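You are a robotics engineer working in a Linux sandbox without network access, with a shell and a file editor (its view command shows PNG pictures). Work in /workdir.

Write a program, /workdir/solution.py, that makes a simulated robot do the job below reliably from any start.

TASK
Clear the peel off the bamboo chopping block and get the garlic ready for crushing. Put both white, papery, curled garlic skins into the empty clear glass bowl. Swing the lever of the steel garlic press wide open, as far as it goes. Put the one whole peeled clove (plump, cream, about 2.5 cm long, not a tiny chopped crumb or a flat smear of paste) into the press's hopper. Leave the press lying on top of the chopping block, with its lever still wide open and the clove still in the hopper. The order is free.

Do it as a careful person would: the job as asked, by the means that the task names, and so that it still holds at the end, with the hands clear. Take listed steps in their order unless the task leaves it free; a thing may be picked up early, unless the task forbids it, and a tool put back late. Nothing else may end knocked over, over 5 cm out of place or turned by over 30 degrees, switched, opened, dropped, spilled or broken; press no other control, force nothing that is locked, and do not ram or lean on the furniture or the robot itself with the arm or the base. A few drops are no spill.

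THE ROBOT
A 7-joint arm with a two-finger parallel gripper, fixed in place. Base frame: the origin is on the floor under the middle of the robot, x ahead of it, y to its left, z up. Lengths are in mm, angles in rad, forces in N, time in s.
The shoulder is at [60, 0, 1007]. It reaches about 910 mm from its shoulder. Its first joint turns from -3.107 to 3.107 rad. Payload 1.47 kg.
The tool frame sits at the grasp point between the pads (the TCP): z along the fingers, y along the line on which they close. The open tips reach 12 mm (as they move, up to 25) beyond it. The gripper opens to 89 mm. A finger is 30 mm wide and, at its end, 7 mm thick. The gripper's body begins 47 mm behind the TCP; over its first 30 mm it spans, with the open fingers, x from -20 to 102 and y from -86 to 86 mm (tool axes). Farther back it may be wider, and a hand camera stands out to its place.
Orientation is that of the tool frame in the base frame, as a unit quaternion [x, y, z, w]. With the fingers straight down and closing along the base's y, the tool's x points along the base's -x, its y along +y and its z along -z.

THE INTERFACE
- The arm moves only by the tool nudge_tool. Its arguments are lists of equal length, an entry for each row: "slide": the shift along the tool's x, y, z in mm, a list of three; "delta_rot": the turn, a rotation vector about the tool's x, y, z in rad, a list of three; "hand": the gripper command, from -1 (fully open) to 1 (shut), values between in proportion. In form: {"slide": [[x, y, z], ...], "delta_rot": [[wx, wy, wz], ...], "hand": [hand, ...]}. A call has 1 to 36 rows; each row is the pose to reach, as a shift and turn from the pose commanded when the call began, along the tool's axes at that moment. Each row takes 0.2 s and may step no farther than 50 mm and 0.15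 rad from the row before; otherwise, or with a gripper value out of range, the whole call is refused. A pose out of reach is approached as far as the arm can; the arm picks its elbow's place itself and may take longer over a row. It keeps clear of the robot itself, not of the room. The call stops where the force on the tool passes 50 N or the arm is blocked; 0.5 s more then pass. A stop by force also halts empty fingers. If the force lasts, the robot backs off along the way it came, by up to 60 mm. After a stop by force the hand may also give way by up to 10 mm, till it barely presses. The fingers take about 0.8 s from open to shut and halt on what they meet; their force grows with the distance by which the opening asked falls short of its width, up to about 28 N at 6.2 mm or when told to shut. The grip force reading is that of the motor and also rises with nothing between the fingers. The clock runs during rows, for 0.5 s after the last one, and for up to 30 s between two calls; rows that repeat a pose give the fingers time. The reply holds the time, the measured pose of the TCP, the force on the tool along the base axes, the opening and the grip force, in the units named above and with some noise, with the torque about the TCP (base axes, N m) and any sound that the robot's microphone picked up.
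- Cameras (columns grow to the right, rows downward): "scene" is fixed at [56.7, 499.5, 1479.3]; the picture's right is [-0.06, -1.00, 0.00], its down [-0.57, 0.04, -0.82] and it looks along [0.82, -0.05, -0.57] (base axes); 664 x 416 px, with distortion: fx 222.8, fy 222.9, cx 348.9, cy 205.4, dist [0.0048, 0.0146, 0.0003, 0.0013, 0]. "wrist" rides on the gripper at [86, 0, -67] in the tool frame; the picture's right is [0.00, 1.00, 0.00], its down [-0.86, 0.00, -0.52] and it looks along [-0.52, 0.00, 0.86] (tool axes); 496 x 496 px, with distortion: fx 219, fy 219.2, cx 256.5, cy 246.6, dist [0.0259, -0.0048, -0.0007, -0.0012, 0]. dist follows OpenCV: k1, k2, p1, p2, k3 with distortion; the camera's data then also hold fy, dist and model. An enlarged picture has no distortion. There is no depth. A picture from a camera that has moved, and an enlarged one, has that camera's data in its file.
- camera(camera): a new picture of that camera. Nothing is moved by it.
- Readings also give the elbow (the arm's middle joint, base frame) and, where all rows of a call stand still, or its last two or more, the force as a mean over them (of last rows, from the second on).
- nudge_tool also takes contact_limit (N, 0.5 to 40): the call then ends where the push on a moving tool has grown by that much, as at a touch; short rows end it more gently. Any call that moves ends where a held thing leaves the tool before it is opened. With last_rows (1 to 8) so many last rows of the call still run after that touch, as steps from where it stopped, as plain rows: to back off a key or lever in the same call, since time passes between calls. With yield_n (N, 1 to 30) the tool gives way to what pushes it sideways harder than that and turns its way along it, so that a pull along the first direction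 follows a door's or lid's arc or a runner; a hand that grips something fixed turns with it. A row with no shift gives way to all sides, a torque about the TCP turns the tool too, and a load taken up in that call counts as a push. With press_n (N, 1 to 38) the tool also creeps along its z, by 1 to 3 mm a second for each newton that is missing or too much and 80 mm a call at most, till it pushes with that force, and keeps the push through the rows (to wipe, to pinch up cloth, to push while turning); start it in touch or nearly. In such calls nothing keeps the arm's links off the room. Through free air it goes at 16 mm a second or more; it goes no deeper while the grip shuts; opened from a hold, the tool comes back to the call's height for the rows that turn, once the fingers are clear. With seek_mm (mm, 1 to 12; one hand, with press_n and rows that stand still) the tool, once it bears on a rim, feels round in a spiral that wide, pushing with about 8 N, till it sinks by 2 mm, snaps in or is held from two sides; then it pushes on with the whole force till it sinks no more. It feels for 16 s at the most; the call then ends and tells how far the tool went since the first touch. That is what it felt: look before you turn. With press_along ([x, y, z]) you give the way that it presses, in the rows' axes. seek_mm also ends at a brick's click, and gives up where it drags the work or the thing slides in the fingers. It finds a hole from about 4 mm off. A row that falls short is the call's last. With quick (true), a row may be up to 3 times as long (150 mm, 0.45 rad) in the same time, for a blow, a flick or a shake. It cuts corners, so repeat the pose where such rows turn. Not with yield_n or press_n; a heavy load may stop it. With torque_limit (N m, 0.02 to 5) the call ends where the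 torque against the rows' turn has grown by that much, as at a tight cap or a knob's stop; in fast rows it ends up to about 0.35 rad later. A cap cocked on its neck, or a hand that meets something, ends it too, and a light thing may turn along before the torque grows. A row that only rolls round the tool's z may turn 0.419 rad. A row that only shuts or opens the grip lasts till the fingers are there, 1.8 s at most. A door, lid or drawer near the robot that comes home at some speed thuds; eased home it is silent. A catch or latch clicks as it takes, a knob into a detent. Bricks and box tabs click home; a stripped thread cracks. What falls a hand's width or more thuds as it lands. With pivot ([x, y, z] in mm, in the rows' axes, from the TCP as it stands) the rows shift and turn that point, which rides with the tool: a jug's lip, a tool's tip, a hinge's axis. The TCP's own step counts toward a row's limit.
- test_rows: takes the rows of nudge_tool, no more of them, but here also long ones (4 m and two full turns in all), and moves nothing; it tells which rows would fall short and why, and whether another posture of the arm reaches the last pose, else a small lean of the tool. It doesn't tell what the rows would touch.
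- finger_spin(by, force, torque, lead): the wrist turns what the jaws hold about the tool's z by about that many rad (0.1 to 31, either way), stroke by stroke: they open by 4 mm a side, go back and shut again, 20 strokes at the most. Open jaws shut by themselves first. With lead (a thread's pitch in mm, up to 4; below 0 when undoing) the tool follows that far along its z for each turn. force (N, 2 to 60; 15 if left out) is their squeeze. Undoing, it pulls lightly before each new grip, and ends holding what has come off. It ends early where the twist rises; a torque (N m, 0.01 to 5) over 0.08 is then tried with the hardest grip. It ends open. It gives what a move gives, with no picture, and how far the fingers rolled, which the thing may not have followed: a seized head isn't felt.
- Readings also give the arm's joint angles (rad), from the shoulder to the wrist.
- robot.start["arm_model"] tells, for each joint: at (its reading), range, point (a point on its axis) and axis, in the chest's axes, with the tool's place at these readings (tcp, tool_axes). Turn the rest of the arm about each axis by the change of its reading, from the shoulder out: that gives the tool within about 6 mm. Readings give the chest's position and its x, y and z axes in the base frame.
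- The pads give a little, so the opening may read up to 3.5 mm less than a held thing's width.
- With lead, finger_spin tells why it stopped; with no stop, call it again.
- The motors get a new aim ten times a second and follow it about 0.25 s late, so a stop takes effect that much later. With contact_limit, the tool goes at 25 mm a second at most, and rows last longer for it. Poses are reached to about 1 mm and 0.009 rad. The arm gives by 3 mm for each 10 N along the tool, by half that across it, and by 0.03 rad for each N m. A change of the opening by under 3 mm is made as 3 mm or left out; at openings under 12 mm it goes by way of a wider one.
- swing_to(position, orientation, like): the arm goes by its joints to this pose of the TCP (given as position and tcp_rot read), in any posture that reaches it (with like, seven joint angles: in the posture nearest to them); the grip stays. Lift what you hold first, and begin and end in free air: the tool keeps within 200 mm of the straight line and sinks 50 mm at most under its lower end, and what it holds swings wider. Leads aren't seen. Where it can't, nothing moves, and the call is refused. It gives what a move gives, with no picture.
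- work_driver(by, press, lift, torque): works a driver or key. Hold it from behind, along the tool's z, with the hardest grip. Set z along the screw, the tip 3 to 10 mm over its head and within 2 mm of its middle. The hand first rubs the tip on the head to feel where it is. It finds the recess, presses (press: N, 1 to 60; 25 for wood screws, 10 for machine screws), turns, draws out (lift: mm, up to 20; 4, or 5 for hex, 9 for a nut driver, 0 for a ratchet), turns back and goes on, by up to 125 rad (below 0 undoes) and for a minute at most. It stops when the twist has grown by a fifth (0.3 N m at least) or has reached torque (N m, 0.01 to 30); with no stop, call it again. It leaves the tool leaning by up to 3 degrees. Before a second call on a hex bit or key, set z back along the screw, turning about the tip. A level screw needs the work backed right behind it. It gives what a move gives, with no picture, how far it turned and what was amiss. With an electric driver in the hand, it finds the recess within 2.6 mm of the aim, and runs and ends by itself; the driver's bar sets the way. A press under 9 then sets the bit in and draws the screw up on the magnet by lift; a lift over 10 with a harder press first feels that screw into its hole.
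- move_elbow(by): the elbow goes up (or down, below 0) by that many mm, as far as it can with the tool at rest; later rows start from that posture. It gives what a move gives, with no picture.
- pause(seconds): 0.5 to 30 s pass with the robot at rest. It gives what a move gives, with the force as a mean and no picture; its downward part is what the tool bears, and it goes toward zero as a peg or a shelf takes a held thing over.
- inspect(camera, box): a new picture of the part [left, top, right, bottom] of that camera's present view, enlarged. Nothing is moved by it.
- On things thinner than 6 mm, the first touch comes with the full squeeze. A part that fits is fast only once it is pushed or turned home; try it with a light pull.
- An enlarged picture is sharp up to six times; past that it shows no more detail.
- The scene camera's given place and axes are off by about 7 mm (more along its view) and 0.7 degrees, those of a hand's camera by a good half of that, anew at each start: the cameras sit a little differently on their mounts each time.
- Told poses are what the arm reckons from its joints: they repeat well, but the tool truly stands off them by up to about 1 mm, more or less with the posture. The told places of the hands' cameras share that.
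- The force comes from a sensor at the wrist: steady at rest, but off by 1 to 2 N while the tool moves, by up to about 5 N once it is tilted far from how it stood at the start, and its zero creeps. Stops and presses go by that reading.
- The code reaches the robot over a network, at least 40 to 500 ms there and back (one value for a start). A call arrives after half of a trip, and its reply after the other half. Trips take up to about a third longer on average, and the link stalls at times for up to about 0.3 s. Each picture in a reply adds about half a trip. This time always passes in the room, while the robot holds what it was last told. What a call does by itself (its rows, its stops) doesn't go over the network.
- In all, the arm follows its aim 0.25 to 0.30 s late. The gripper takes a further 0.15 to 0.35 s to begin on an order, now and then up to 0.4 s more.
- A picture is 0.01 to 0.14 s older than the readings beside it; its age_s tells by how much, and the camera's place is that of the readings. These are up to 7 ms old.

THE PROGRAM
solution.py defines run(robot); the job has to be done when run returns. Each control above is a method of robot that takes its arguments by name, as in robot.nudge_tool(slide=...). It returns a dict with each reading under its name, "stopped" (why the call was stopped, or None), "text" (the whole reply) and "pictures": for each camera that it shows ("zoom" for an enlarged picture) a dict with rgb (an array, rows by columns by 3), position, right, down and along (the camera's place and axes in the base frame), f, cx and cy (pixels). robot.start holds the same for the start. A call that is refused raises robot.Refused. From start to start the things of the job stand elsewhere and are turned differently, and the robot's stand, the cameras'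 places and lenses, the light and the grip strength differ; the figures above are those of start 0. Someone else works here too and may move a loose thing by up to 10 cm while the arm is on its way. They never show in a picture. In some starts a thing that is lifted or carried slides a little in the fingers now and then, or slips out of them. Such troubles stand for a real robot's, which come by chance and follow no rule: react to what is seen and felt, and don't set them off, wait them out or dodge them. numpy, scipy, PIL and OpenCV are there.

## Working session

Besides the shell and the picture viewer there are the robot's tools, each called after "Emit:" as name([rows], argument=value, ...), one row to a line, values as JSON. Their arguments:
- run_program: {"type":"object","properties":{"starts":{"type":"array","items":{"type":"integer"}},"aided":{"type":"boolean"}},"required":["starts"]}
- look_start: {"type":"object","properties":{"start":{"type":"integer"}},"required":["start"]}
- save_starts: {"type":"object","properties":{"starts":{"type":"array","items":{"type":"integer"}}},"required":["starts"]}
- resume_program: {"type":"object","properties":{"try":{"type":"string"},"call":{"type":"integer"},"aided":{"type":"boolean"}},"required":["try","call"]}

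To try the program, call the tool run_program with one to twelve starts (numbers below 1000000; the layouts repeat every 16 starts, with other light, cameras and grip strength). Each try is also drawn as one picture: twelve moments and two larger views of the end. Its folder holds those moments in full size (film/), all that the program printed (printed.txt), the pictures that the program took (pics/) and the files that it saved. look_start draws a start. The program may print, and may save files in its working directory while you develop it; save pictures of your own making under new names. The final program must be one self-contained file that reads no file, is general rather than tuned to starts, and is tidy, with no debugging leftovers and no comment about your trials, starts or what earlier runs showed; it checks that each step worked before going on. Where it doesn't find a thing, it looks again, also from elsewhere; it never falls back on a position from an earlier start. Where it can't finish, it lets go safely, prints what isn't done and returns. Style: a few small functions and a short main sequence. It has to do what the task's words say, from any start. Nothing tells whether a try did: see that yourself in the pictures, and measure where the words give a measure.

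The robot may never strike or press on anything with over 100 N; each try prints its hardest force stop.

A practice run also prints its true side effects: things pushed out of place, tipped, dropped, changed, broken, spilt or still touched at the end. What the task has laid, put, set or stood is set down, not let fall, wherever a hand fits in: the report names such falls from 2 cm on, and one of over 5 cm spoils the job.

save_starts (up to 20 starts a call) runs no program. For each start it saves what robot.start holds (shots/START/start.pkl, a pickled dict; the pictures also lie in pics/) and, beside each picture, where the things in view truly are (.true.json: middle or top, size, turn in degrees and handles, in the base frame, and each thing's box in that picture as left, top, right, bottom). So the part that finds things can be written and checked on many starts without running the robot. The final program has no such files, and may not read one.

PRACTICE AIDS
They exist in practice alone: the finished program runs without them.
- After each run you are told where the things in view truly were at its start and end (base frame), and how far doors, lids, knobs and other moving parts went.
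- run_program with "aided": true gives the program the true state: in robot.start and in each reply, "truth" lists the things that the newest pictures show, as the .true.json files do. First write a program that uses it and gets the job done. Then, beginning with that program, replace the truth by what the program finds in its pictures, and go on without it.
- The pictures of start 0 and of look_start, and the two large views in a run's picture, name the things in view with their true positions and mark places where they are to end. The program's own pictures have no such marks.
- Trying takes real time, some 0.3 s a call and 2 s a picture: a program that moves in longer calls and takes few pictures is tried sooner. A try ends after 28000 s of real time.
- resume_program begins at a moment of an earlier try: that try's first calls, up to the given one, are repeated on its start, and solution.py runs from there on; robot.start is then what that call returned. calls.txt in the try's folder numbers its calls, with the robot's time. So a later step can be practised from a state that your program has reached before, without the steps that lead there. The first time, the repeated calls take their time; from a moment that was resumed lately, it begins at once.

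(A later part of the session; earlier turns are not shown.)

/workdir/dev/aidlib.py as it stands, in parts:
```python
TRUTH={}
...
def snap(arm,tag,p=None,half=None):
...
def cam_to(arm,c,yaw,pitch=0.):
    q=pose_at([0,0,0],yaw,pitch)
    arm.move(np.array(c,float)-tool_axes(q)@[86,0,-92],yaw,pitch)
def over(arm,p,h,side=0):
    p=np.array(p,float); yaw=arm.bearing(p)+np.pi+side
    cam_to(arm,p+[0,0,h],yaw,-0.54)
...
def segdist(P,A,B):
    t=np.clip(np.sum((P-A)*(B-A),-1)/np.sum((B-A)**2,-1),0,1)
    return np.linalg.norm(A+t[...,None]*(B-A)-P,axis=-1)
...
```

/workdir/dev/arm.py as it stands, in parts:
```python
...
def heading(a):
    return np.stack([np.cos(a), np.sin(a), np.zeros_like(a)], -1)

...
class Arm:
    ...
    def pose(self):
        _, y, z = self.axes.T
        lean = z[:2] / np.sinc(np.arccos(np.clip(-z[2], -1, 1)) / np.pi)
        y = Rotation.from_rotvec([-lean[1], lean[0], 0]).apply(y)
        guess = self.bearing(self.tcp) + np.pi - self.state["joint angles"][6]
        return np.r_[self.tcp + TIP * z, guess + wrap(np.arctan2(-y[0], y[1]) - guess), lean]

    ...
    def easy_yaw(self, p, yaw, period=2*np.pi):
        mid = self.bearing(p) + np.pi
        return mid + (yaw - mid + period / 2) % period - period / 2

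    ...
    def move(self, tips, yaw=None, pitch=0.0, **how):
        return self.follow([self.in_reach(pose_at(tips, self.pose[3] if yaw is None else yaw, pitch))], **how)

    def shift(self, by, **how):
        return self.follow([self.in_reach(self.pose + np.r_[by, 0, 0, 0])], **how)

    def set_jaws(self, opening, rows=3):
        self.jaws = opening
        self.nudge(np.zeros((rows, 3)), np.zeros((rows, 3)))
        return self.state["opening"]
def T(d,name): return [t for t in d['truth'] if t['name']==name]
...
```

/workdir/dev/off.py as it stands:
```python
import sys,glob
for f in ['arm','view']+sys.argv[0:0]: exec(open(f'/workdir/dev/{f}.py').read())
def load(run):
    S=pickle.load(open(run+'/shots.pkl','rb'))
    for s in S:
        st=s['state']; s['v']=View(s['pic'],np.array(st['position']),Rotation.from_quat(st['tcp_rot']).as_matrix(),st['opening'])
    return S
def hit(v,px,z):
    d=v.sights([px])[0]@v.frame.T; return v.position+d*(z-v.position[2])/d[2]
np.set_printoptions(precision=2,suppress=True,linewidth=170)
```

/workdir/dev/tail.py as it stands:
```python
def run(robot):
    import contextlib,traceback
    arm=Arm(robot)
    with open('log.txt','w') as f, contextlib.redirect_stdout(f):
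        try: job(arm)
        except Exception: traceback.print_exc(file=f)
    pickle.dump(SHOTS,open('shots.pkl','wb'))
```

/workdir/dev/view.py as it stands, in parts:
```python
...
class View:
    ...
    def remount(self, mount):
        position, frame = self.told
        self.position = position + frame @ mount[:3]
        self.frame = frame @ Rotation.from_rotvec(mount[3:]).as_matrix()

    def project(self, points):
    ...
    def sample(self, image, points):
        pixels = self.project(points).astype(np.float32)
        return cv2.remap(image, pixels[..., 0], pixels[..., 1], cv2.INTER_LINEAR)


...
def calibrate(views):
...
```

View /workdir/tmp/m.png

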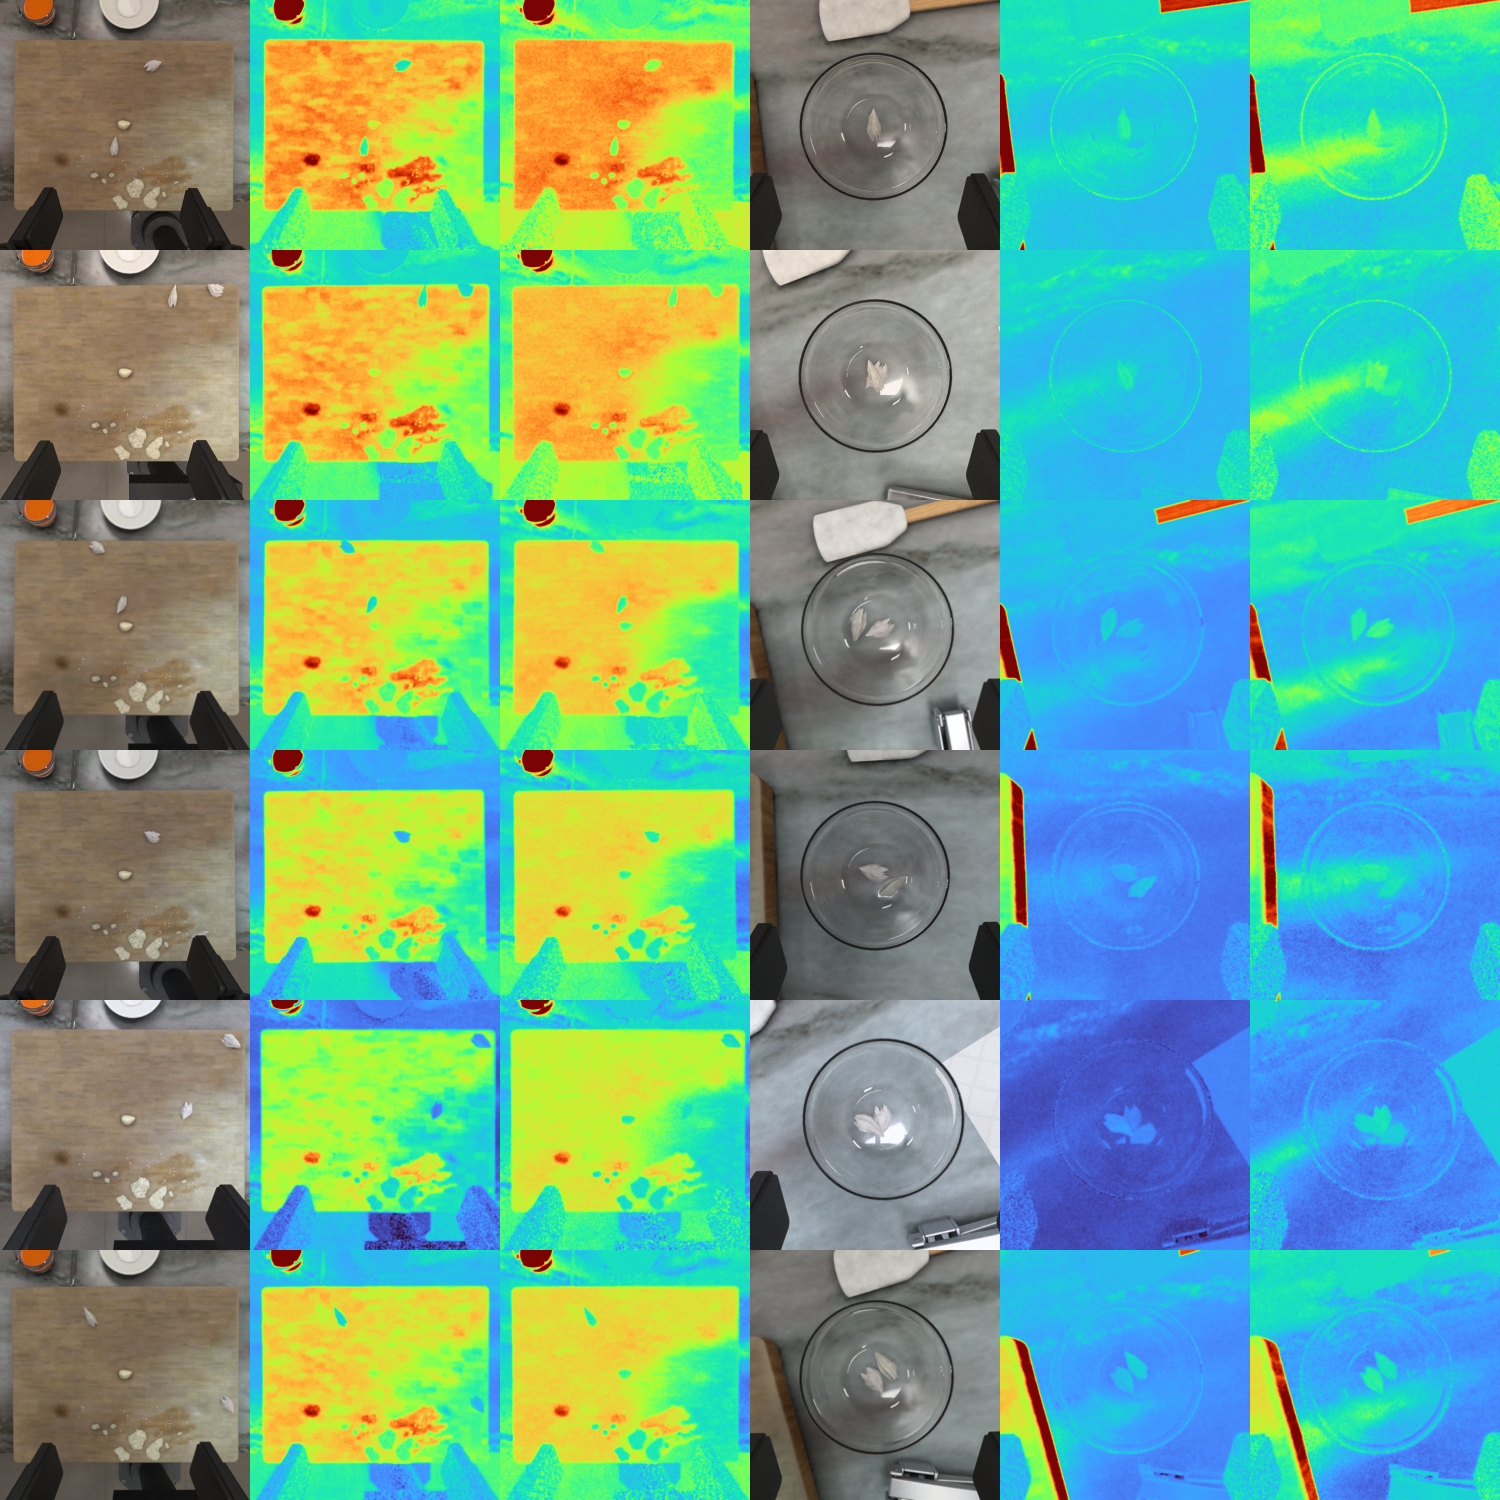

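View /workdir/tmp/m2.png

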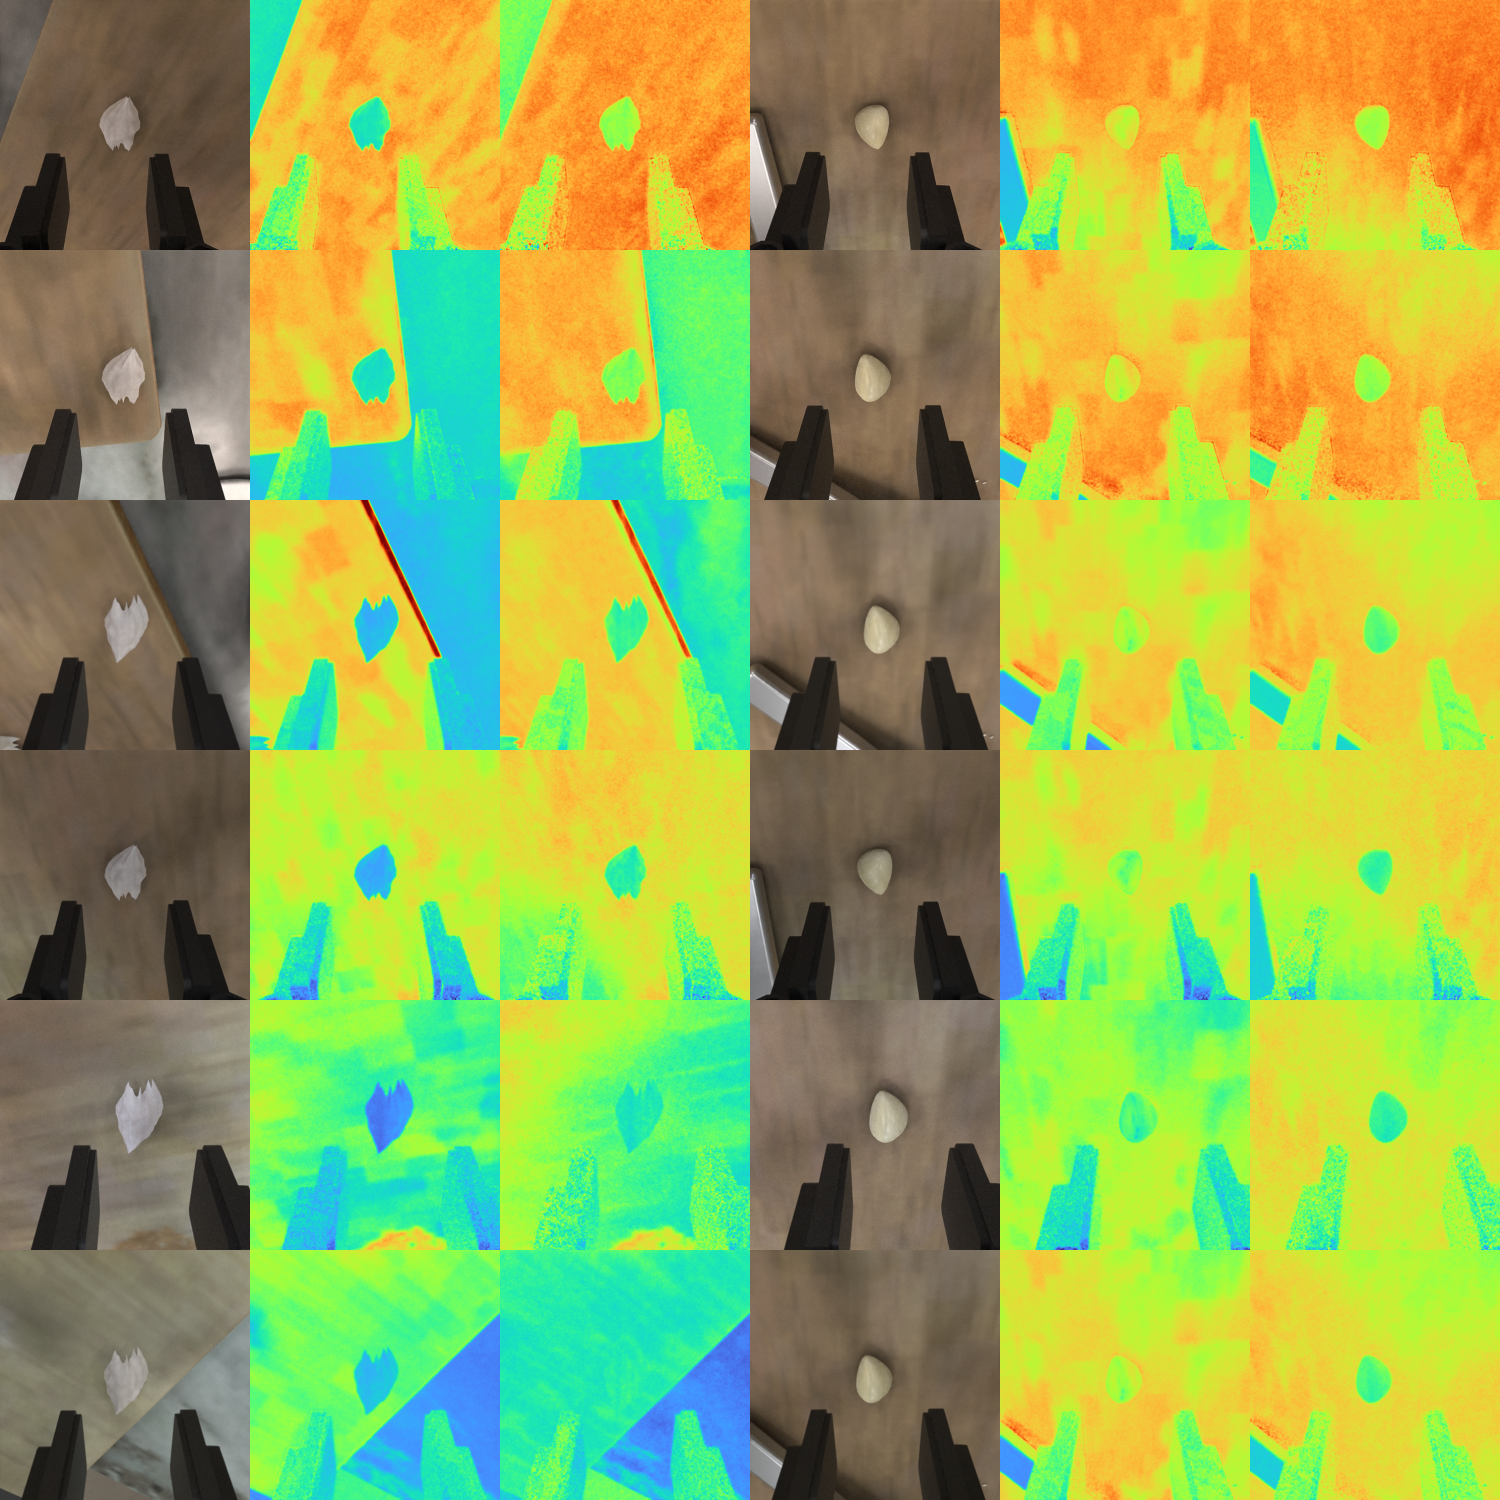

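```bash
cd /workdir && cat > dev/see0.py <<'EOF'
from types import SimpleNamespace as NS
def grid(middle, half, step):
    x, y = np.meshgrid(*(np.arange(-h, h + step / 2, step) for h in np.broadcast_to(half, 2)), indexing="ij")
    return np.stack([x, y, 0 * x], -1) + middle
def tones(rgb):
    r, g, b = np.log(cv2.GaussianBlur(rgb.astype(np.float32), (0, 0), 1.0) + 4).transpose(2, 0, 1)
    return np.dstack([(r + g + b) / 3, (r + g) / 2 - b, r - g])
def find_bits(view, points, valid, dbg=None):
    step = points[1, 0, 0] - points[0, 0, 0]
    valid = valid & (view.sample(view.free, points) > 0)
    colour = view.sample(tones(view.rgb), points)
    nearest = ndimage.distance_transform_edt(~valid, return_distances=False, return_indices=True)
    coarse = cv2.resize(colour[tuple(nearest)], None, fx=step / 4, fy=step / 4, interpolation=cv2.INTER_AREA)
    ground = cv2.resize(ndimage.median_filter(coarse, (15, 15, 1)), valid.shape[::-1])
    odd = cv2.GaussianBlur(colour - ground, (0, 0), 0.7 / step)
    usual = valid
    for _ in range(3):
        whiten = np.linalg.inv(np.linalg.cholesky(np.cov(odd[usual].T))).T
        usual = valid & (np.linalg.norm(odd @ whiten, axis=2) < 3)
    odd[..., 0] = np.maximum(odd[..., 0], 0)
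    strange = np.linalg.norm(odd @ whiten, axis=2) * valid
    disc = cv2.getStructuringElement(cv2.MORPH_ELLIPSE, (int(2.5 / step) * 2 + 1,) * 2)
    labels, count = ndimage.label(ndimage.binary_opening(ndimage.binary_fill_holes(strange > 4.5), disc))
    bits = []
    for k in range(1, count + 1):
        blob = labels == k
        spread, axes = np.linalg.eigh(np.cov(points[blob][:, :2].T))
        bits.append(NS(at=points[blob].mean(0), heading=np.arctan2(axes[1, 1], axes[0, 1]), size=4 * np.sqrt(spread[::-1]),
                       colour=np.median(colour[blob], 0), odd=np.median(odd[blob], 0), strange=np.median(strange[blob]), area=blob.sum()*step**2))
    if dbg is not None:
        im=view.sample(view.rgb,points)[...,::-1].copy(); im[~valid]//=2
        im[(labels>0)&~ndimage.binary_erosion(labels>0)]=(0,0,255)
        dbg.append((im,cv2.applyColorMap(np.clip(strange*20,0,255).astype(np.uint8),cv2.COLORMAP_TURBO)))
    return bits
EOF
cat > tmp/b.py <<'EOF'
exec(open('dev/off.py').read()); exec(open('dev/see0.py').read())
dbg=[];dbg2=[]
for run in sorted(glob.glob('runs/011*')):
    S=load(run); m,P=calibrate([s['v'] for s in S if s['tag'] in('survey','calib')]); print(run,m[:3],np.degrees(m[3:]))
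    blk=[t for s in S for t in s['truth'] if t['name']=='chopping block top'][0]['top']
    for s in S:
        s['v'].remount(m)
        if s['tag']=='block': G=grid(np.array(blk)+[0,0,6],(175,225),1.0); D=dbg
        elif s['tag'].split()[0] in('top','hover') and 'press' not in s['tag']:
            t=min([t for t in s['truth'] if t['name'] in s['tag']],key=lambda t:np.linalg.norm(s['v'].project(np.array(t['centre']))-248)); G=grid(np.r_[t['centre'][:2],929],60,0.5); D=dbg2
        else: continue
        valid=(np.abs(G[...,0]-blk[0])<172)&(np.abs(G[...,1]-blk[1])<222)
        B=find_bits(s['v'],G,valid,D)
        for b in B:
            t=min([t for t in s['truth'] if 'centre' in t],key=lambda t:np.linalg.norm(b.at-t['centre']))
            e=b.at-t['centre']
            if s['tag']=='block' and b.area>120 and run[-1] in '06' or t['name'] in s['tag'] and np.linalg.norm(e)<10: print('  ',s['tag'][:14],t['name'][-6:],e[:2].round(1),round(((np.degrees(b.heading)-t.get('yaw',0))+90)%180-90),b.size.round(),b.odd,round(b.strange,1))
cv2.imwrite('tmp/m.png',np.vstack([np.hstack(sum((list(d) for d in dbg[i:i+2]),[])) for i in (0,2,4)]))
EOF
python3 tmp/b.py
```

```text
runs/011_start0 [  3.61  -0.08 -10.88] [ 0.4  -0.01 -0.3 ]
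   block  paste [1.9 0.1] 45 [34. 21.] [ 0.38 -0.11 -0.09] 11.1
   block  paste [-1.8  4.3] -26 [48. 26.] [ 0.33 -0.07 -0.05] 9.2
   block  paste [ -2.4 -22.5] -10 [15. 13.] [0.   0.06 0.05] 5.4
   block garlic [-10.2   1.6] 36 [27. 10.] [0.   0.1  0.06] 7.4
   block  paste [ 1.9 -0.5] -25 [39. 32.] [ 0.31 -0.11 -0.07] 9.3
   block garlic [-15.3  -8.6] 15 [21. 10.] [0.   0.12 0.04] 5.7
   block garlic [13.6 30.3] -7 [127.  24.] [0.   0.09 0.06] 6.7
   block garlic [ 0.5 -0.2] 10 [19. 14.] [ 0.19 -0.12 -0.1 ] 10.6
   block garlic [-0.4  0. ] 7 [13. 12.] [ 0.18 -0.14 -0.1 ] 9.7
   block garlic [ 15.3 -10.8] 5 [29. 16.] [0.   0.1  0.05] 6.0
   block garlic [42.5  0.6] -25 [47. 19.] [0.   0.1  0.06] 7.2
   block garlic [31.7 64.8] 5 [33. 25.] [0.   0.18 0.09] 10.4
   block c skin [-2.1 -0.9] -4 [37. 17.] [ 0.31 -0.22 -0.12] 12.3
   block  clove [1.  0.7] 3 [26. 18.] [ 0.37 -0.08 -0.1 ] 12.0
   block c skin [-1.8 -1.2] -5 [36. 22.] [ 0.41 -0.24 -0.11] 13.4
   block c skin [  36.2 -149.3] -52 [17. 12.] [0.   0.07 0.05] 5.6
   top garlic ski c skin [-0.9 -1.3] -12 [32. 21.] [ 0.48 -0.26 -0.12] 17.0
   hover garlic s c skin [-0.7 -0.9] -10 [31. 20.] [ 0.5  -0.25 -0.11] 18.1
   top garlic ski c skin [-0.2 -1.2] -11 [32. 20.] [ 0.49 -0.25 -0.12] 17.1
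   hover garlic s c skin [-0.2 -1.2] -10 [34. 19.] [ 0.55 -0.25 -0.12] 17.2
   top garlic ski c skin [-0.5 -0.7] -10 [32. 19.] [ 0.5  -0.25 -0.12] 17.3
   hover garlic s c skin [-0.2 -0.2] -9 [35. 19.] [ 0.55 -0.25 -0.12] 18.2
   top garlic ski c skin [-2.2 -1.6] -5 [34. 16.] [ 0.37 -0.24 -0.13] 11.8
   hover garlic s c skin [-2.7 -0.8] -5 [33. 16.] [ 0.33 -0.23 -0.13] 11.3
   top peeled gar  clove [ 1.  -0.3] 2 [26. 18.] [ 0.36 -0.07 -0.1 ] 13.7
   hover peeled g  clove [ 1.2 -0.4] 2 [27. 18.] [ 0.42 -0.07 -0.1 ] 14.5
runs/011_start2 [ 2.96 -2.42 -1.39] [-0.27 -0.53  0.29]
   top garlic ski c skin [ 0.4 -9.9] 8 [58. 20.] [ 0.31 -0.19 -0.06] 9.4
   hover garlic s c skin [0.1 1. ] -11 [29. 20.] [ 0.38 -0.21 -0.08] 7.6
   top garlic ski c skin [0.2 0.4] -15 [30. 20.] [ 0.41 -0.21 -0.08] 11.2
   hover garlic s c skin [0.2 0.1] -15 [33. 20.] [ 0.44 -0.21 -0.09] 10.2
   top garlic ski c skin [0.2 0.2] -14 [30. 20.] [ 0.41 -0.21 -0.09] 11.0
   hover garlic s c skin [ 0.2 -0.3] -14 [33. 19.] [ 0.44 -0.22 -0.1 ] 9.4
   top garlic ski c skin [-2.3 -0.2] -5 [34. 16.] [ 0.43 -0.21 -0.12] 14.9
   hover garlic s c skin [-1.9 -0.4] -4 [33. 16.] [ 0.42 -0.22 -0.12] 15.0
   top peeled gar  clove [0.1 1.4] 2 [26. 18.] [ 0.38 -0.07 -0.09] 12.8
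   hover peeled g  clove [0.  1.5] 1 [28. 18.] [ 0.37 -0.07 -0.1 ] 13.4
runs/011_start3 [-0.48  0.91 -0.32] [ 0.52 -0.31 -0.05]
   top garlic ski c skin [-0.6  0.6] -12 [32. 21.] [ 0.4  -0.27 -0.11] 16.5
   hover garlic s c skin [-0.9  0.4] -13 [35. 20.] [ 0.45 -0.28 -0.12] 18.8
   top garlic ski c skin [-0.7  0.4] -12 [32. 20.] [ 0.4  -0.27 -0.11] 15.8
   hover garlic s c skin [-1.1  1.2] -13 [35. 20.] [ 0.44 -0.27 -0.12] 16.6
   top garlic ski c skin [-1.1 -0. ] -12 [32. 20.] [ 0.4  -0.27 -0.11] 16.1
   hover garlic s c skin [3.6 1.2] -14 [46. 28.] [ 0.32 -0.22 -0.09] 11.1
   top garlic ski c skin [0.6 0.1] -6 [36. 17.] [ 0.4  -0.21 -0.14] 19.9
   hover garlic s c skin [-0.1  0.5] -4 [41. 17.] [ 0.35 -0.2  -0.13] 20.5
   top peeled gar  clove [-0.4  1.1] 2 [26. 18.] [ 0.36 -0.07 -0.1 ] 14.9
   hover peeled g  clove [0.2 3.3] 1 [28. 18.] [ 0.39 -0.06 -0.1 ] 16.0
runs/011_start5 [ 0.44  1.82 -6.14] [0.46 0.06 0.41]
   top garlic ski c skin [-0.1  0.2] -13 [32. 21.] [ 0.49 -0.23 -0.11] 15.5
   hover garlic s c skin [1.2 0.4] -8 [31. 21.] [ 0.47 -0.23 -0.11] 15.5
   top garlic ski c skin [-1.1  2.2] -5 [30. 13.] [ 0.22 -0.12 -0.02] 5.6
   hover garlic s c skin [-2.7  7.8] 21 [20.  9.] [ 0.28 -0.12 -0.02] 5.4
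   top peeled gar  clove [0.4 1.1] 2 [26. 18.] [ 0.37 -0.06 -0.1 ] 15.7
   hover peeled g  clove [1.1 1.7] 2 [27. 18.] [ 0.39 -0.06 -0.1 ] 14.8
runs/011_start6 [-6.92  4.24 10.08] [-0.28 -0.09  0.06]
   block  paste [ 3.  -0.3] 47 [34. 21.] [ 0.38 -0.08 -0.08] 12.1
   block  paste [-0.4  3.5] -26 [49. 26.] [ 0.3  -0.05 -0.04] 8.9
   block  paste [  0.9 -27.7] -69 [26. 14.] [0.   0.05 0.04] 5.2
   block garlic [-8.5  0.8] 34 [26.  9.] [0.   0.09 0.05] 6.6
   block garlic [ -17.7 -106.9] -64 [34. 15.] [0.26 0.07 0.01] 10.1
   block  paste [ 3.3 -1. ] -24 [40. 33.] [ 0.29 -0.09 -0.06] 9.6
   block garlic [38.9 15.9] -11 [99. 21.] [0.   0.1  0.05] 6.1
   block garlic [ 13.1 -21.6] 15 [24. 11.] [0.   0.11 0.06] 7.2
   block garlic [ 1.1 -0.5] 8 [14. 12.] [ 0.16 -0.12 -0.09] 10.4
   block garlic [ 1.8 -0.8] 4 [20. 13.] [ 0.19 -0.11 -0.1 ] 11.8
   block garlic [ 16.7 -10.8] 8 [31. 16.] [0.   0.1  0.05] 6.3
   block garlic [43.2 -0.5] -24 [46. 18.] [0.   0.09 0.05] 6.7
   block garlic [32.8 64.4] 5 [34. 25.] [0.   0.16 0.08] 10.4
   block  clove [2.5 0.2] 2 [26. 18.] [ 0.35 -0.07 -0.09] 12.5
   block c skin [1.9 0.8] -12 [30. 20.] [ 0.29 -0.16 -0.03] 9.5
   block c skin [ 6.2 -6.2] 55 [44. 32.] [ 0.14 -0.09 -0.04] 9.4
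   top garlic ski c skin [ 0.6 -0.2] -16 [29. 19.] [ 0.36 -0.17 -0.03] 9.5
   hover garlic s c skin [0.9 0.3] -13 [31. 19.] [ 0.34 -0.17 -0.03] 6.9
   top garlic ski c skin [ 0.9 -0.6] -16 [30. 19.] [ 0.36 -0.17 -0.03] 9.9
   hover garlic s c skin [ 0.3 -0.1] -13 [31. 19.] [ 0.33 -0.17 -0.03] 7.0
   top garlic ski c skin [ 1.4 -0.6] -15 [29. 20.] [ 0.37 -0.17 -0.03] 9.7
   hover garlic s c skin [ 1.2 -0.1] -12 [31. 19.] [ 0.32 -0.17 -0.03] 6.9
   top garlic ski c skin [1.2 0.6] -4 [33. 15.] [ 0.4  -0.19 -0.11] 10.1
   hover garlic s c skin [2.9 1.1] 2 [27. 12.] [ 0.47 -0.21 -0.12] 5.2
   top peeled gar  clove [ 1.8 -0.1] 2 [26. 18.] [ 0.36 -0.06 -0.09] 13.5
   hover peeled g  clove [1.3 1.5] 2 [27. 17.] [ 0.4  -0.06 -0.09] 11.3
runs/011_start9 [-0.44 -2.02  0.24] [-0.25  0.02  0.37]
   top garlic ski c skin [0.2 0.1] -15 [30. 19.] [ 0.2  -0.11  0.01] 8.8
   hover garlic s c skin [ 0.3 -0. ] -15 [31. 19.] [ 0.25 -0.11  0.01] 7.7
   top garlic ski c skin [ 0.4 -0.5] -14 [30. 19.] [ 0.2  -0.11  0.01] 9.1
   hover garlic s c skin [ 0.8 -0.3] -13 [32. 19.] [ 0.25 -0.11  0.01] 8.4
   top garlic ski c skin [-1.3 -2. ] -6 [36. 17.] [ 0.33 -0.22 -0.12] 22.8
   hover garlic s c skin [-1.6 -2.2] -4 [34. 17.] [ 0.35 -0.23 -0.13] 21.1
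   top peeled gar  clove [ 1.4 -0.1] 2 [26. 18.] [ 0.37 -0.06 -0.09] 15.4
   hover peeled g  clove [1.4 0.9] 1 [28. 18.] [ 0.4  -0.06 -0.09] 14.8
```

View /workdir/tmp/m.png

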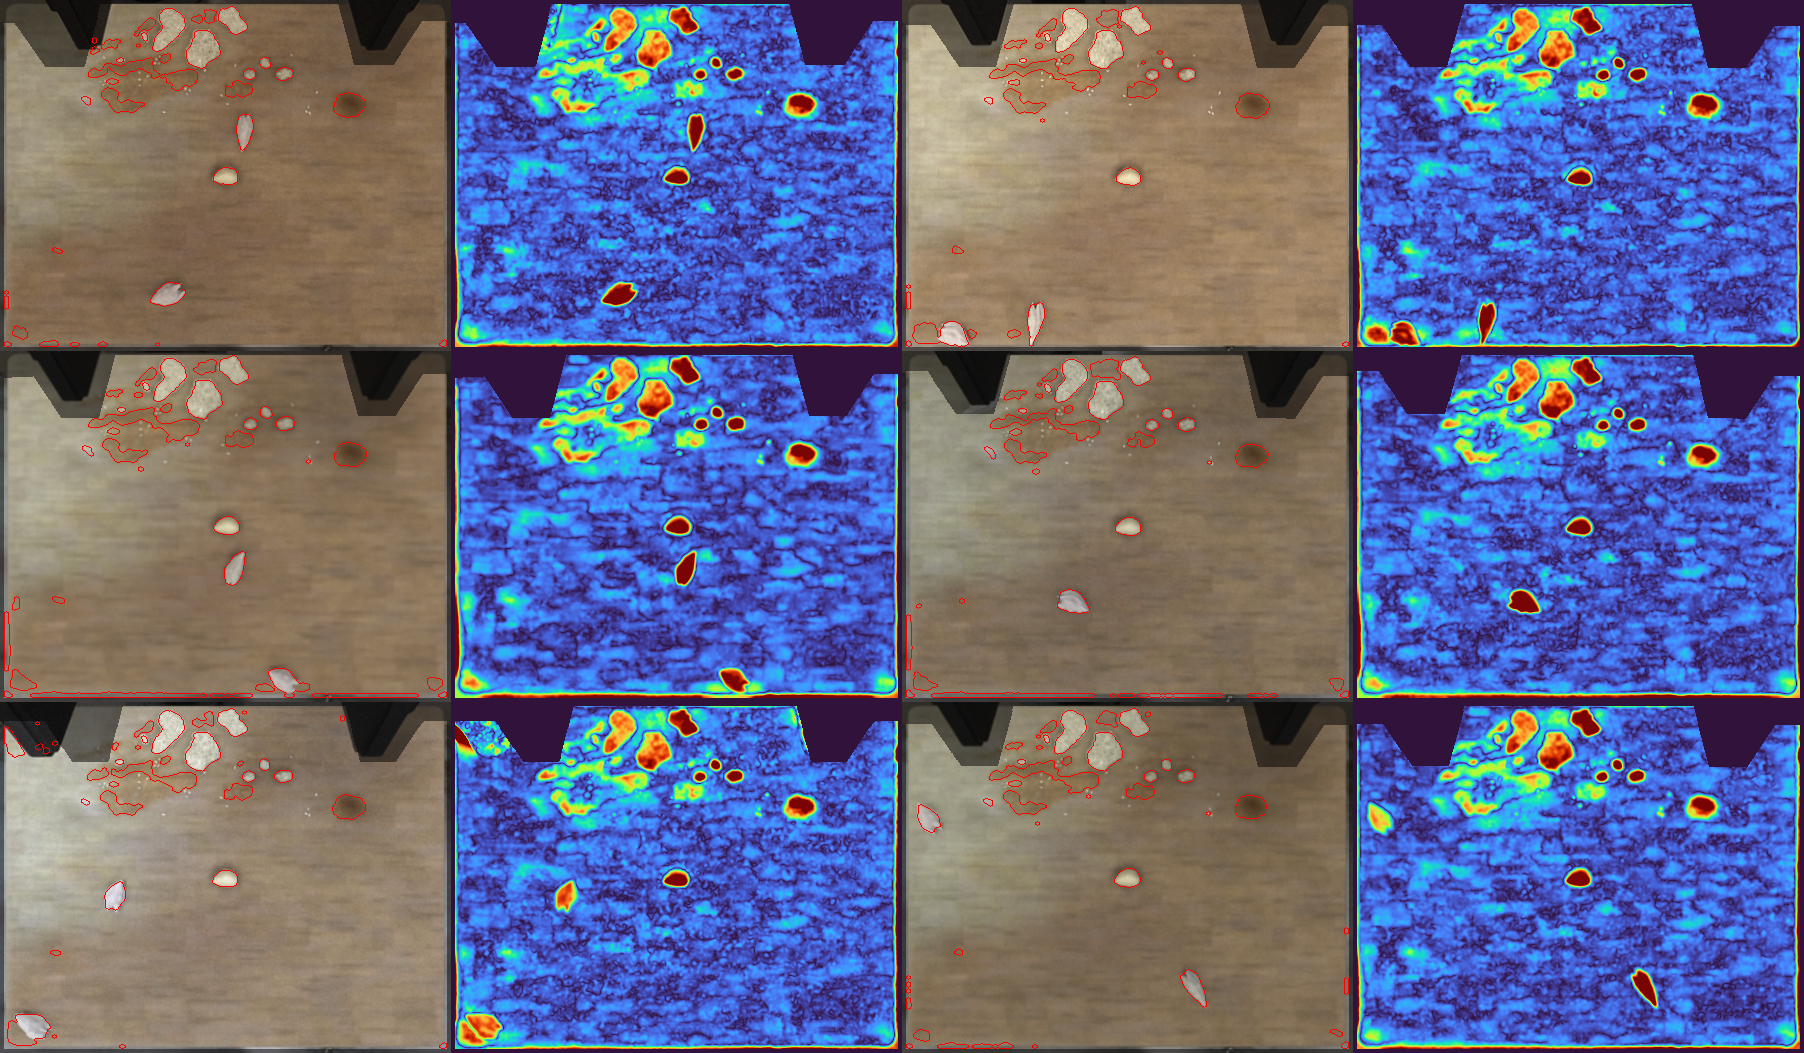

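```bash
cd /workdir && cat > dev/exp3.py <<'EOF'
def near(r,name,c): return min(T(r,name),key=lambda x:np.linalg.norm(x['centre']-c))
def pick(arm,t,tag=''):
    c=np.array(t['centre']); name=t['name']; arm.jaws=89
    arm.shift([0,0,max(1,1050-arm.pose[2])])
    over(arm,c,220); t=near(snap(arm,'top '+name+tag,c,80),name,c); c=np.array(t['centre']); z=923 if c[2]>915 else 880
    yaw=arm.easy_yaw(c,np.radians(t['yaw']),np.pi); g=np.r_[c[:2],z]
    arm.jaws=33; arm.move(np.r_[g[:2],1030],yaw); arm.move(g+[0,0,50],yaw); snap(arm,'hover '+name+tag,c,60); arm.move(g+[0,0,10],yaw,step=15,contact_limit=3)
    arm.move(g-[0,0,4],yaw,step=2,contact_limit=2); arm.shift([0,0,-2 if 'skin' in name else 2])
    for tg in np.arange(26,6,-3.1):
        o=arm.set_jaws(tg)
        if arm.state['gripper_force']>4: break
    arm.move(np.r_[g[:2],955],yaw,step=10); print('pick',name,c,t['tilt'],t['yaw'],t['foot_top_z'],'o',o,arm.state['opening'],arm.state['gripper_force'])
    return arm.state['gripper_force']>2
def drop(arm,name,p):
    arm.move(p,step=20); arm.set_jaws(35); arm.jaws=89; arm.shift([0,0,100]); over(arm,np.r_[p[:2],900],300); t=near(snap(arm,'lost '+name,np.r_[p[:2],900],150),name,np.array(p))
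    print('dropped',name,np.round(t['centre']-p),t['tilt'],t['yaw'],t['foot_top_z']); return t
def job(arm):
    for c,yaw,pit in [([430,-220,1330],np.pi,-0.54),([430,220,1330],np.pi,-0.54),([500,30,1280],np.pi/2,0),([500,-30,1280],1.5*np.pi,0)]:
        cam_to(arm,c,yaw,pit); snap(arm,'survey')
    blk=np.array(TRUTH['chopping block top'][0]['top']); bowl=np.array(TRUTH['glass scraps bowl'][0]['centre'])
    cam_to(arm,blk+[-120,0,330],np.pi,-0.54); snap(arm,'block',blk,260)
    t=TRUTH['peeled garlic clove'][0]
    for d in ([-50,-85,36],[20,-150,36]):
        if pick(arm,t): t=drop(arm,t['name'],blk+d)
        cam_to(arm,blk+[-120,0,330],np.pi,-0.54); snap(arm,'block',blk,260)
    pick(arm,t); drop(arm,t['name'],blk+[-75,-20,36]); cam_to(arm,blk+[-120,0,330],np.pi,-0.54); snap(arm,'block',blk,260)
    pr=np.array(TRUTH['garlic press'][0]['centre']); u=heading(np.radians(TRUTH['garlic press'][0]['yaw']))
    X,Y=np.meshgrid(np.arange(-120,150,10),np.arange(-470,-270,10)); P=np.c_[blk[0]+X.ravel(),blk[1]+Y.ravel(),0*X.ravel()]
    ok=(np.linalg.norm(P[:,:2]-bowl[:2],axis=1)>135)&(segdist(P,np.r_[(pr-90*u)[:2],0],np.r_[(pr+90*u)[:2],0])>70)&(np.hypot(P[:,0]-60,P[:,1])<660); P=P[ok]
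    rng=np.random.default_rng(0); used=[]
    for t in list(TRUTH['garlic skin']):
        for k in range(3):
            if not pick(arm,t,' again' if k else ''): print('MISS'); arm.shift([0,0,60]); t=near(snap(arm,'missed'),t['name'],np.array(t['centre'])); continue
            p=P[rng.integers(len(P))]+[0,0,955]; t=drop(arm,t['name'],p)
        P=P[np.linalg.norm(P[:,:2]-t['centre'][:2],axis=1)>60]
        if not len(P): break
EOF
cat dev/arm.py dev/aidlib.py dev/exp3.py dev/tail.py > solution.py
```

```text
(no output)
```

Emit:
run_program(starts=[4,7,10,13], aided=true)

```text
start 4: the program ran to its end; ended at 294 s after 184 calls; force stops 1, the hardest at 50 N; side effects: garlic press lever was not taken as far as it goes; picture: runs/014_start4/film.png
truly, at the start (base frame, mm): garlic skin middle [576.0, 123.0, 929.0], turned -41.0 degrees; glass scraps bowl middle [536.0, -205.0, 913.0], turned 70.0 degrees; garlic skin middle [426.0, 36.0, 931.0], turned 40.0 degrees; garlic press lever middle [366.0, -301.0, 916.0], turned to -0.0 degrees (shut 0.0, open 140.0); peeled garlic clove middle [467.0, 124.0, 930.0], turned -90.0 degrees; garlic press hopper top [364.0, -243.0, 885.0], turned -89.0 degrees; garlic press middle [366.0, -306.0, 901.0], turned -89.0 degrees; chopping block top top [468.0, 124.0, 923.0], turned -90.0 degrees; crumb of garlic middle [328.0, 43.0, 925.0], turned -90.0 degrees; garlic paste middle [322.0, 63.0, 925.0]
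truly, at the end (base frame, mm): garlic skin middle [607.0, -304.0, 885.0], turned -41.0 degrees; glass scraps bowl middle [536.0, -205.0, 913.0], turned 70.0 degrees; garlic skin middle [432.0, -344.0, 886.0], turned 2.0 degrees; garlic press lever middle [366.0, -301.0, 916.0], turned to -0.0 degrees (shut 0.0, open 140.0); garlic press hopper top [364.0, -243.0, 885.0], turned -89.0 degrees; garlic press middle [366.0, -306.0, 901.0], turned -89.0 degrees; kitchen paper sheet middle [440.0, -530.0, 880.0], its own corners [[329.0, -426.0, 880.0], [341.0, -645.0, 880.0], [550.0, -634.0, 880.0], [539.0, -415.0, 880.0]], 100% lying open; silicone spatula middle [695.0, -320.0, 886.0], turned 91.0 degrees
truly, parts that move: garlic press lever turns from 0 (shut) to 140 (open) degrees: -0 at the start, -0 to -0 on the way, -0 at the end; hob power key slides from 0 (shut) to 2 (open) mm: -0 at the start, -0 to -0 on the way, -0 at the end; dial turns from 0 (shut) to 355 (open) degrees: 0 at the start, 0 to 0 on the way, 0 at the end

start 7: the program ran to its end; ended at 307 s after 195 calls; force stops 0; side effects: garlic press lever was not taken as far as it goes; picture: runs/014_start7/film.png
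truly, at the start (base frame, mm): garlic skin middle [637.0, 218.0, 929.0], turned 59.0 degrees; glass scraps bowl middle [597.0, -72.0, 913.0], turned -62.0 degrees; garlic skin middle [559.0, 306.0, 931.0], turned -125.0 degrees; garlic press lever middle [445.0, -243.0, 916.0], turned to -0.0 degrees (shut 0.0, open 140.0); peeled garlic clove middle [518.0, 274.0, 930.0], turned -90.0 degrees; garlic press hopper top [390.0, -261.0, 885.0], turned 18.0 degrees; garlic press middle [450.0, -242.0, 901.0], turned 18.0 degrees; chopping block top top [518.0, 274.0, 923.0], turned -90.0 degrees
truly, at the end (base frame, mm): garlic skin middle [388.0, -74.0, 885.0], turned 26.0 degrees; glass scraps bowl middle [597.0, -72.0, 913.0], turned -62.0 degrees; garlic skin middle [433.0, -181.0, 888.0], turned -130.0 degrees; garlic press lever middle [445.0, -243.0, 916.0], turned to -0.0 degrees (shut 0.0, open 140.0); peeled garlic clove middle [434.0, 260.0, 930.0], turned 0.0 degrees; garlic press hopper top [390.0, -261.0, 885.0], turned 18.0 degrees; garlic press middle [450.0, -242.0, 901.0], turned 18.0 degrees; chopping block top top [518.0, 274.0, 923.0], turned -90.0 degrees; kitchen paper sheet middle [490.0, -380.0, 880.0], its own corners [[379.0, -276.0, 880.0], [391.0, -495.0, 880.0], [601.0, -484.0, 880.0], [589.0, -265.0, 880.0]], 100% lying open; crumb of garlic middle [402.0, 168.0, 925.0], turned -90.0 degrees; crumb of garlic middle [378.0, 193.0, 925.0], turned -90.0 degrees; garlic paste middle [372.0, 213.0, 925.0]; silicone spatula middle [745.0, -170.0, 886.0], turned 91.0 degrees; garlic paste middle [389.0, 252.0, 925.0]
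truly, parts that move: garlic press lever turns from 0 (shut) to 140 (open) degrees: -0 at the start, -0 to -0 on the way, -0 at the end

start 10: the program ran to its end; ended at 316 s after 190 calls; force stops 0; side effects: garlic press lever was not taken as far as it goes; picture: runs/014_start10/film.png
truly, at the start (base frame, mm): garlic skin middle [495.0, 187.0, 929.0], turned 110.0 degrees; glass scraps bowl middle [559.0, -265.0, 913.0], turned 165.0 degrees; garlic skin middle [618.0, 182.0, 931.0], turned 145.0 degrees; garlic press lever middle [376.0, -197.0, 916.0], turned to -0.0 degrees (shut 0.0, open 140.0); peeled garlic clove middle [467.0, 124.0, 930.0], turned -90.0 degrees; garlic press hopper top [419.0, -158.0, 885.0], turned -138.0 degrees; garlic press middle [372.0, -200.0, 901.0], turned -138.0 degrees; chopping block top top [468.0, 124.0, 923.0], turned -90.0 degrees; crumb of garlic middle [365.0, 183.0, 927.0], turned -90.0 degrees; crumb of garlic middle [354.0, 164.0, 925.0], turned -90.0 degrees; crumb of garlic middle [366.0, 148.0, 926.0], turned -90.0 degrees; garlic paste middle [310.0, 131.0, 924.0]; garlic paste middle [339.0, 102.0, 925.0]; garlic paste middle [322.0, 63.0, 925.0]; bamboo chopping block middle [468.0, 124.0, 901.0], turned -90.0 degrees; crumb of garlic middle [328.0, 43.0, 925.0], turned -90.0 degrees
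truly, at the end (base frame, mm): garlic skin middle [350.0, -293.0, 887.0], turned 131.0 degrees; glass scraps bowl middle [559.0, -265.0, 913.0], turned 165.0 degrees; garlic skin middle [395.0, -360.0, 888.0], turned 173.0 degrees; garlic press lever middle [376.0, -197.0, 916.0], turned to -0.0 degrees (shut 0.0, open 140.0); garlic press middle [372.0, -200.0, 901.0], turned -138.0 degrees; chopping block top top [468.0, 124.0, 923.0], turned -90.0 degrees; kitchen paper sheet middle [440.0, -530.0, 880.0], its own corners [[329.0, -426.0, 880.0], [341.0, -645.0, 880.0], [550.0, -634.0, 880.0], [539.0, -415.0, 880.0]], 100% lying open; silicone spatula middle [695.0, -320.0, 886.0], turned 91.0 degrees
truly, parts that move: garlic press lever turns from 0 (shut) to 140 (open) degrees: -0 at the start, -0 to -0 on the way, -0 at the end; hob power key slides from 0 (shut) to 2 (open) mm: -0 at the start, -0 to -0 on the way, -0 at the end

start 13: the program ran to its end; ended at 283 s after 187 calls; force stops 0; side effects: garlic press lever was not taken as far as it goes; picture: runs/014_start13/film.png
truly, at the start (base frame, mm): garlic skin middle [579.0, 380.0, 929.0], turned 29.0 degrees; glass scraps bowl middle [557.0, -56.0, 913.0], turned 93.0 degrees; garlic skin middle [518.0, 100.0, 931.0], turned -33.0 degrees; garlic press lever middle [560.0, -265.0, 917.0], turned to -0.0 degrees (shut 0.0, open 140.0); peeled garlic clove middle [517.0, 274.0, 930.0], turned -90.0 degrees; garlic press hopper top [513.0, -297.0, 885.0], turned 34.0 degrees; garlic press middle [565.0, -262.0, 901.0], turned 34.0 degrees; chopping block top top [517.0, 274.0, 923.0], turned -90.0 degrees; crumb of garlic middle [378.0, 193.0, 925.0], turned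 -90.0 degrees; garlic paste middle [372.0, 213.0, 925.0]; garlic paste middle [389.0, 252.0, 925.0]; garlic paste middle [360.0, 281.0, 924.0]; crumb of garlic middle [416.0, 298.0, 926.0], turned -90.0 degrees; crumb of garlic middle [404.0, 314.0, 925.0], turned -90.0 degrees; crumb of garlic middle [415.0, 333.0, 927.0], turned -90.0 degrees; bamboo chopping block middle [517.0, 274.0, 901.0], turned -90.0 degrees
truly, at the end (base frame, mm): garlic skin middle [424.0, -152.0, 886.0], turned 22.0 degrees; glass scraps bowl middle [557.0, -56.0, 913.0], turned 93.0 degrees; garlic skin middle [478.0, -201.0, 888.0], turned 6.0 degrees; garlic press lever middle [560.0, -265.0, 917.0], turned to -0.0 degrees (shut 0.0, open 140.0); garlic press hopper top [513.0, -297.0, 885.0], turned 34.0 degrees; garlic press middle [565.0, -262.0, 901.0], turned 34.0 degrees; kitchen paper sheet middle [490.0, -380.0, 880.0], its own corners [[379.0, -276.0, 880.0], [391.0, -495.0, 880.0], [601.0, -484.0, 880.0], [589.0, -265.0, 880.0]], 100% lying open; silicone spatula middle [745.0, -170.0, 886.0], turned 91.0 degrees; garlic paste middle [372.0, 213.0, 925.0]; ramekin middle [810.0, -335.0, 903.0], turned -90.0 degrees
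truly, parts that move: garlic press lever turns from 0 (shut) to 140 (open) degrees: -0 at the start, -0 to -0 on the way, -0 at the end; top utensil unit drawer slides from 0 (shut) to 475 (open) mm: 0 at the start, 0 to 0 on the way, 0 at the end; dial turns from 0 (shut) to 355 (open) degrees: 0 at the start, 0 to 0 on the way, 0 at the end; second utensil unit drawer slides from 0 (shut) to 475 (open) mm: 0 at the start, 0 to 0 on the way, 0 at the end
```

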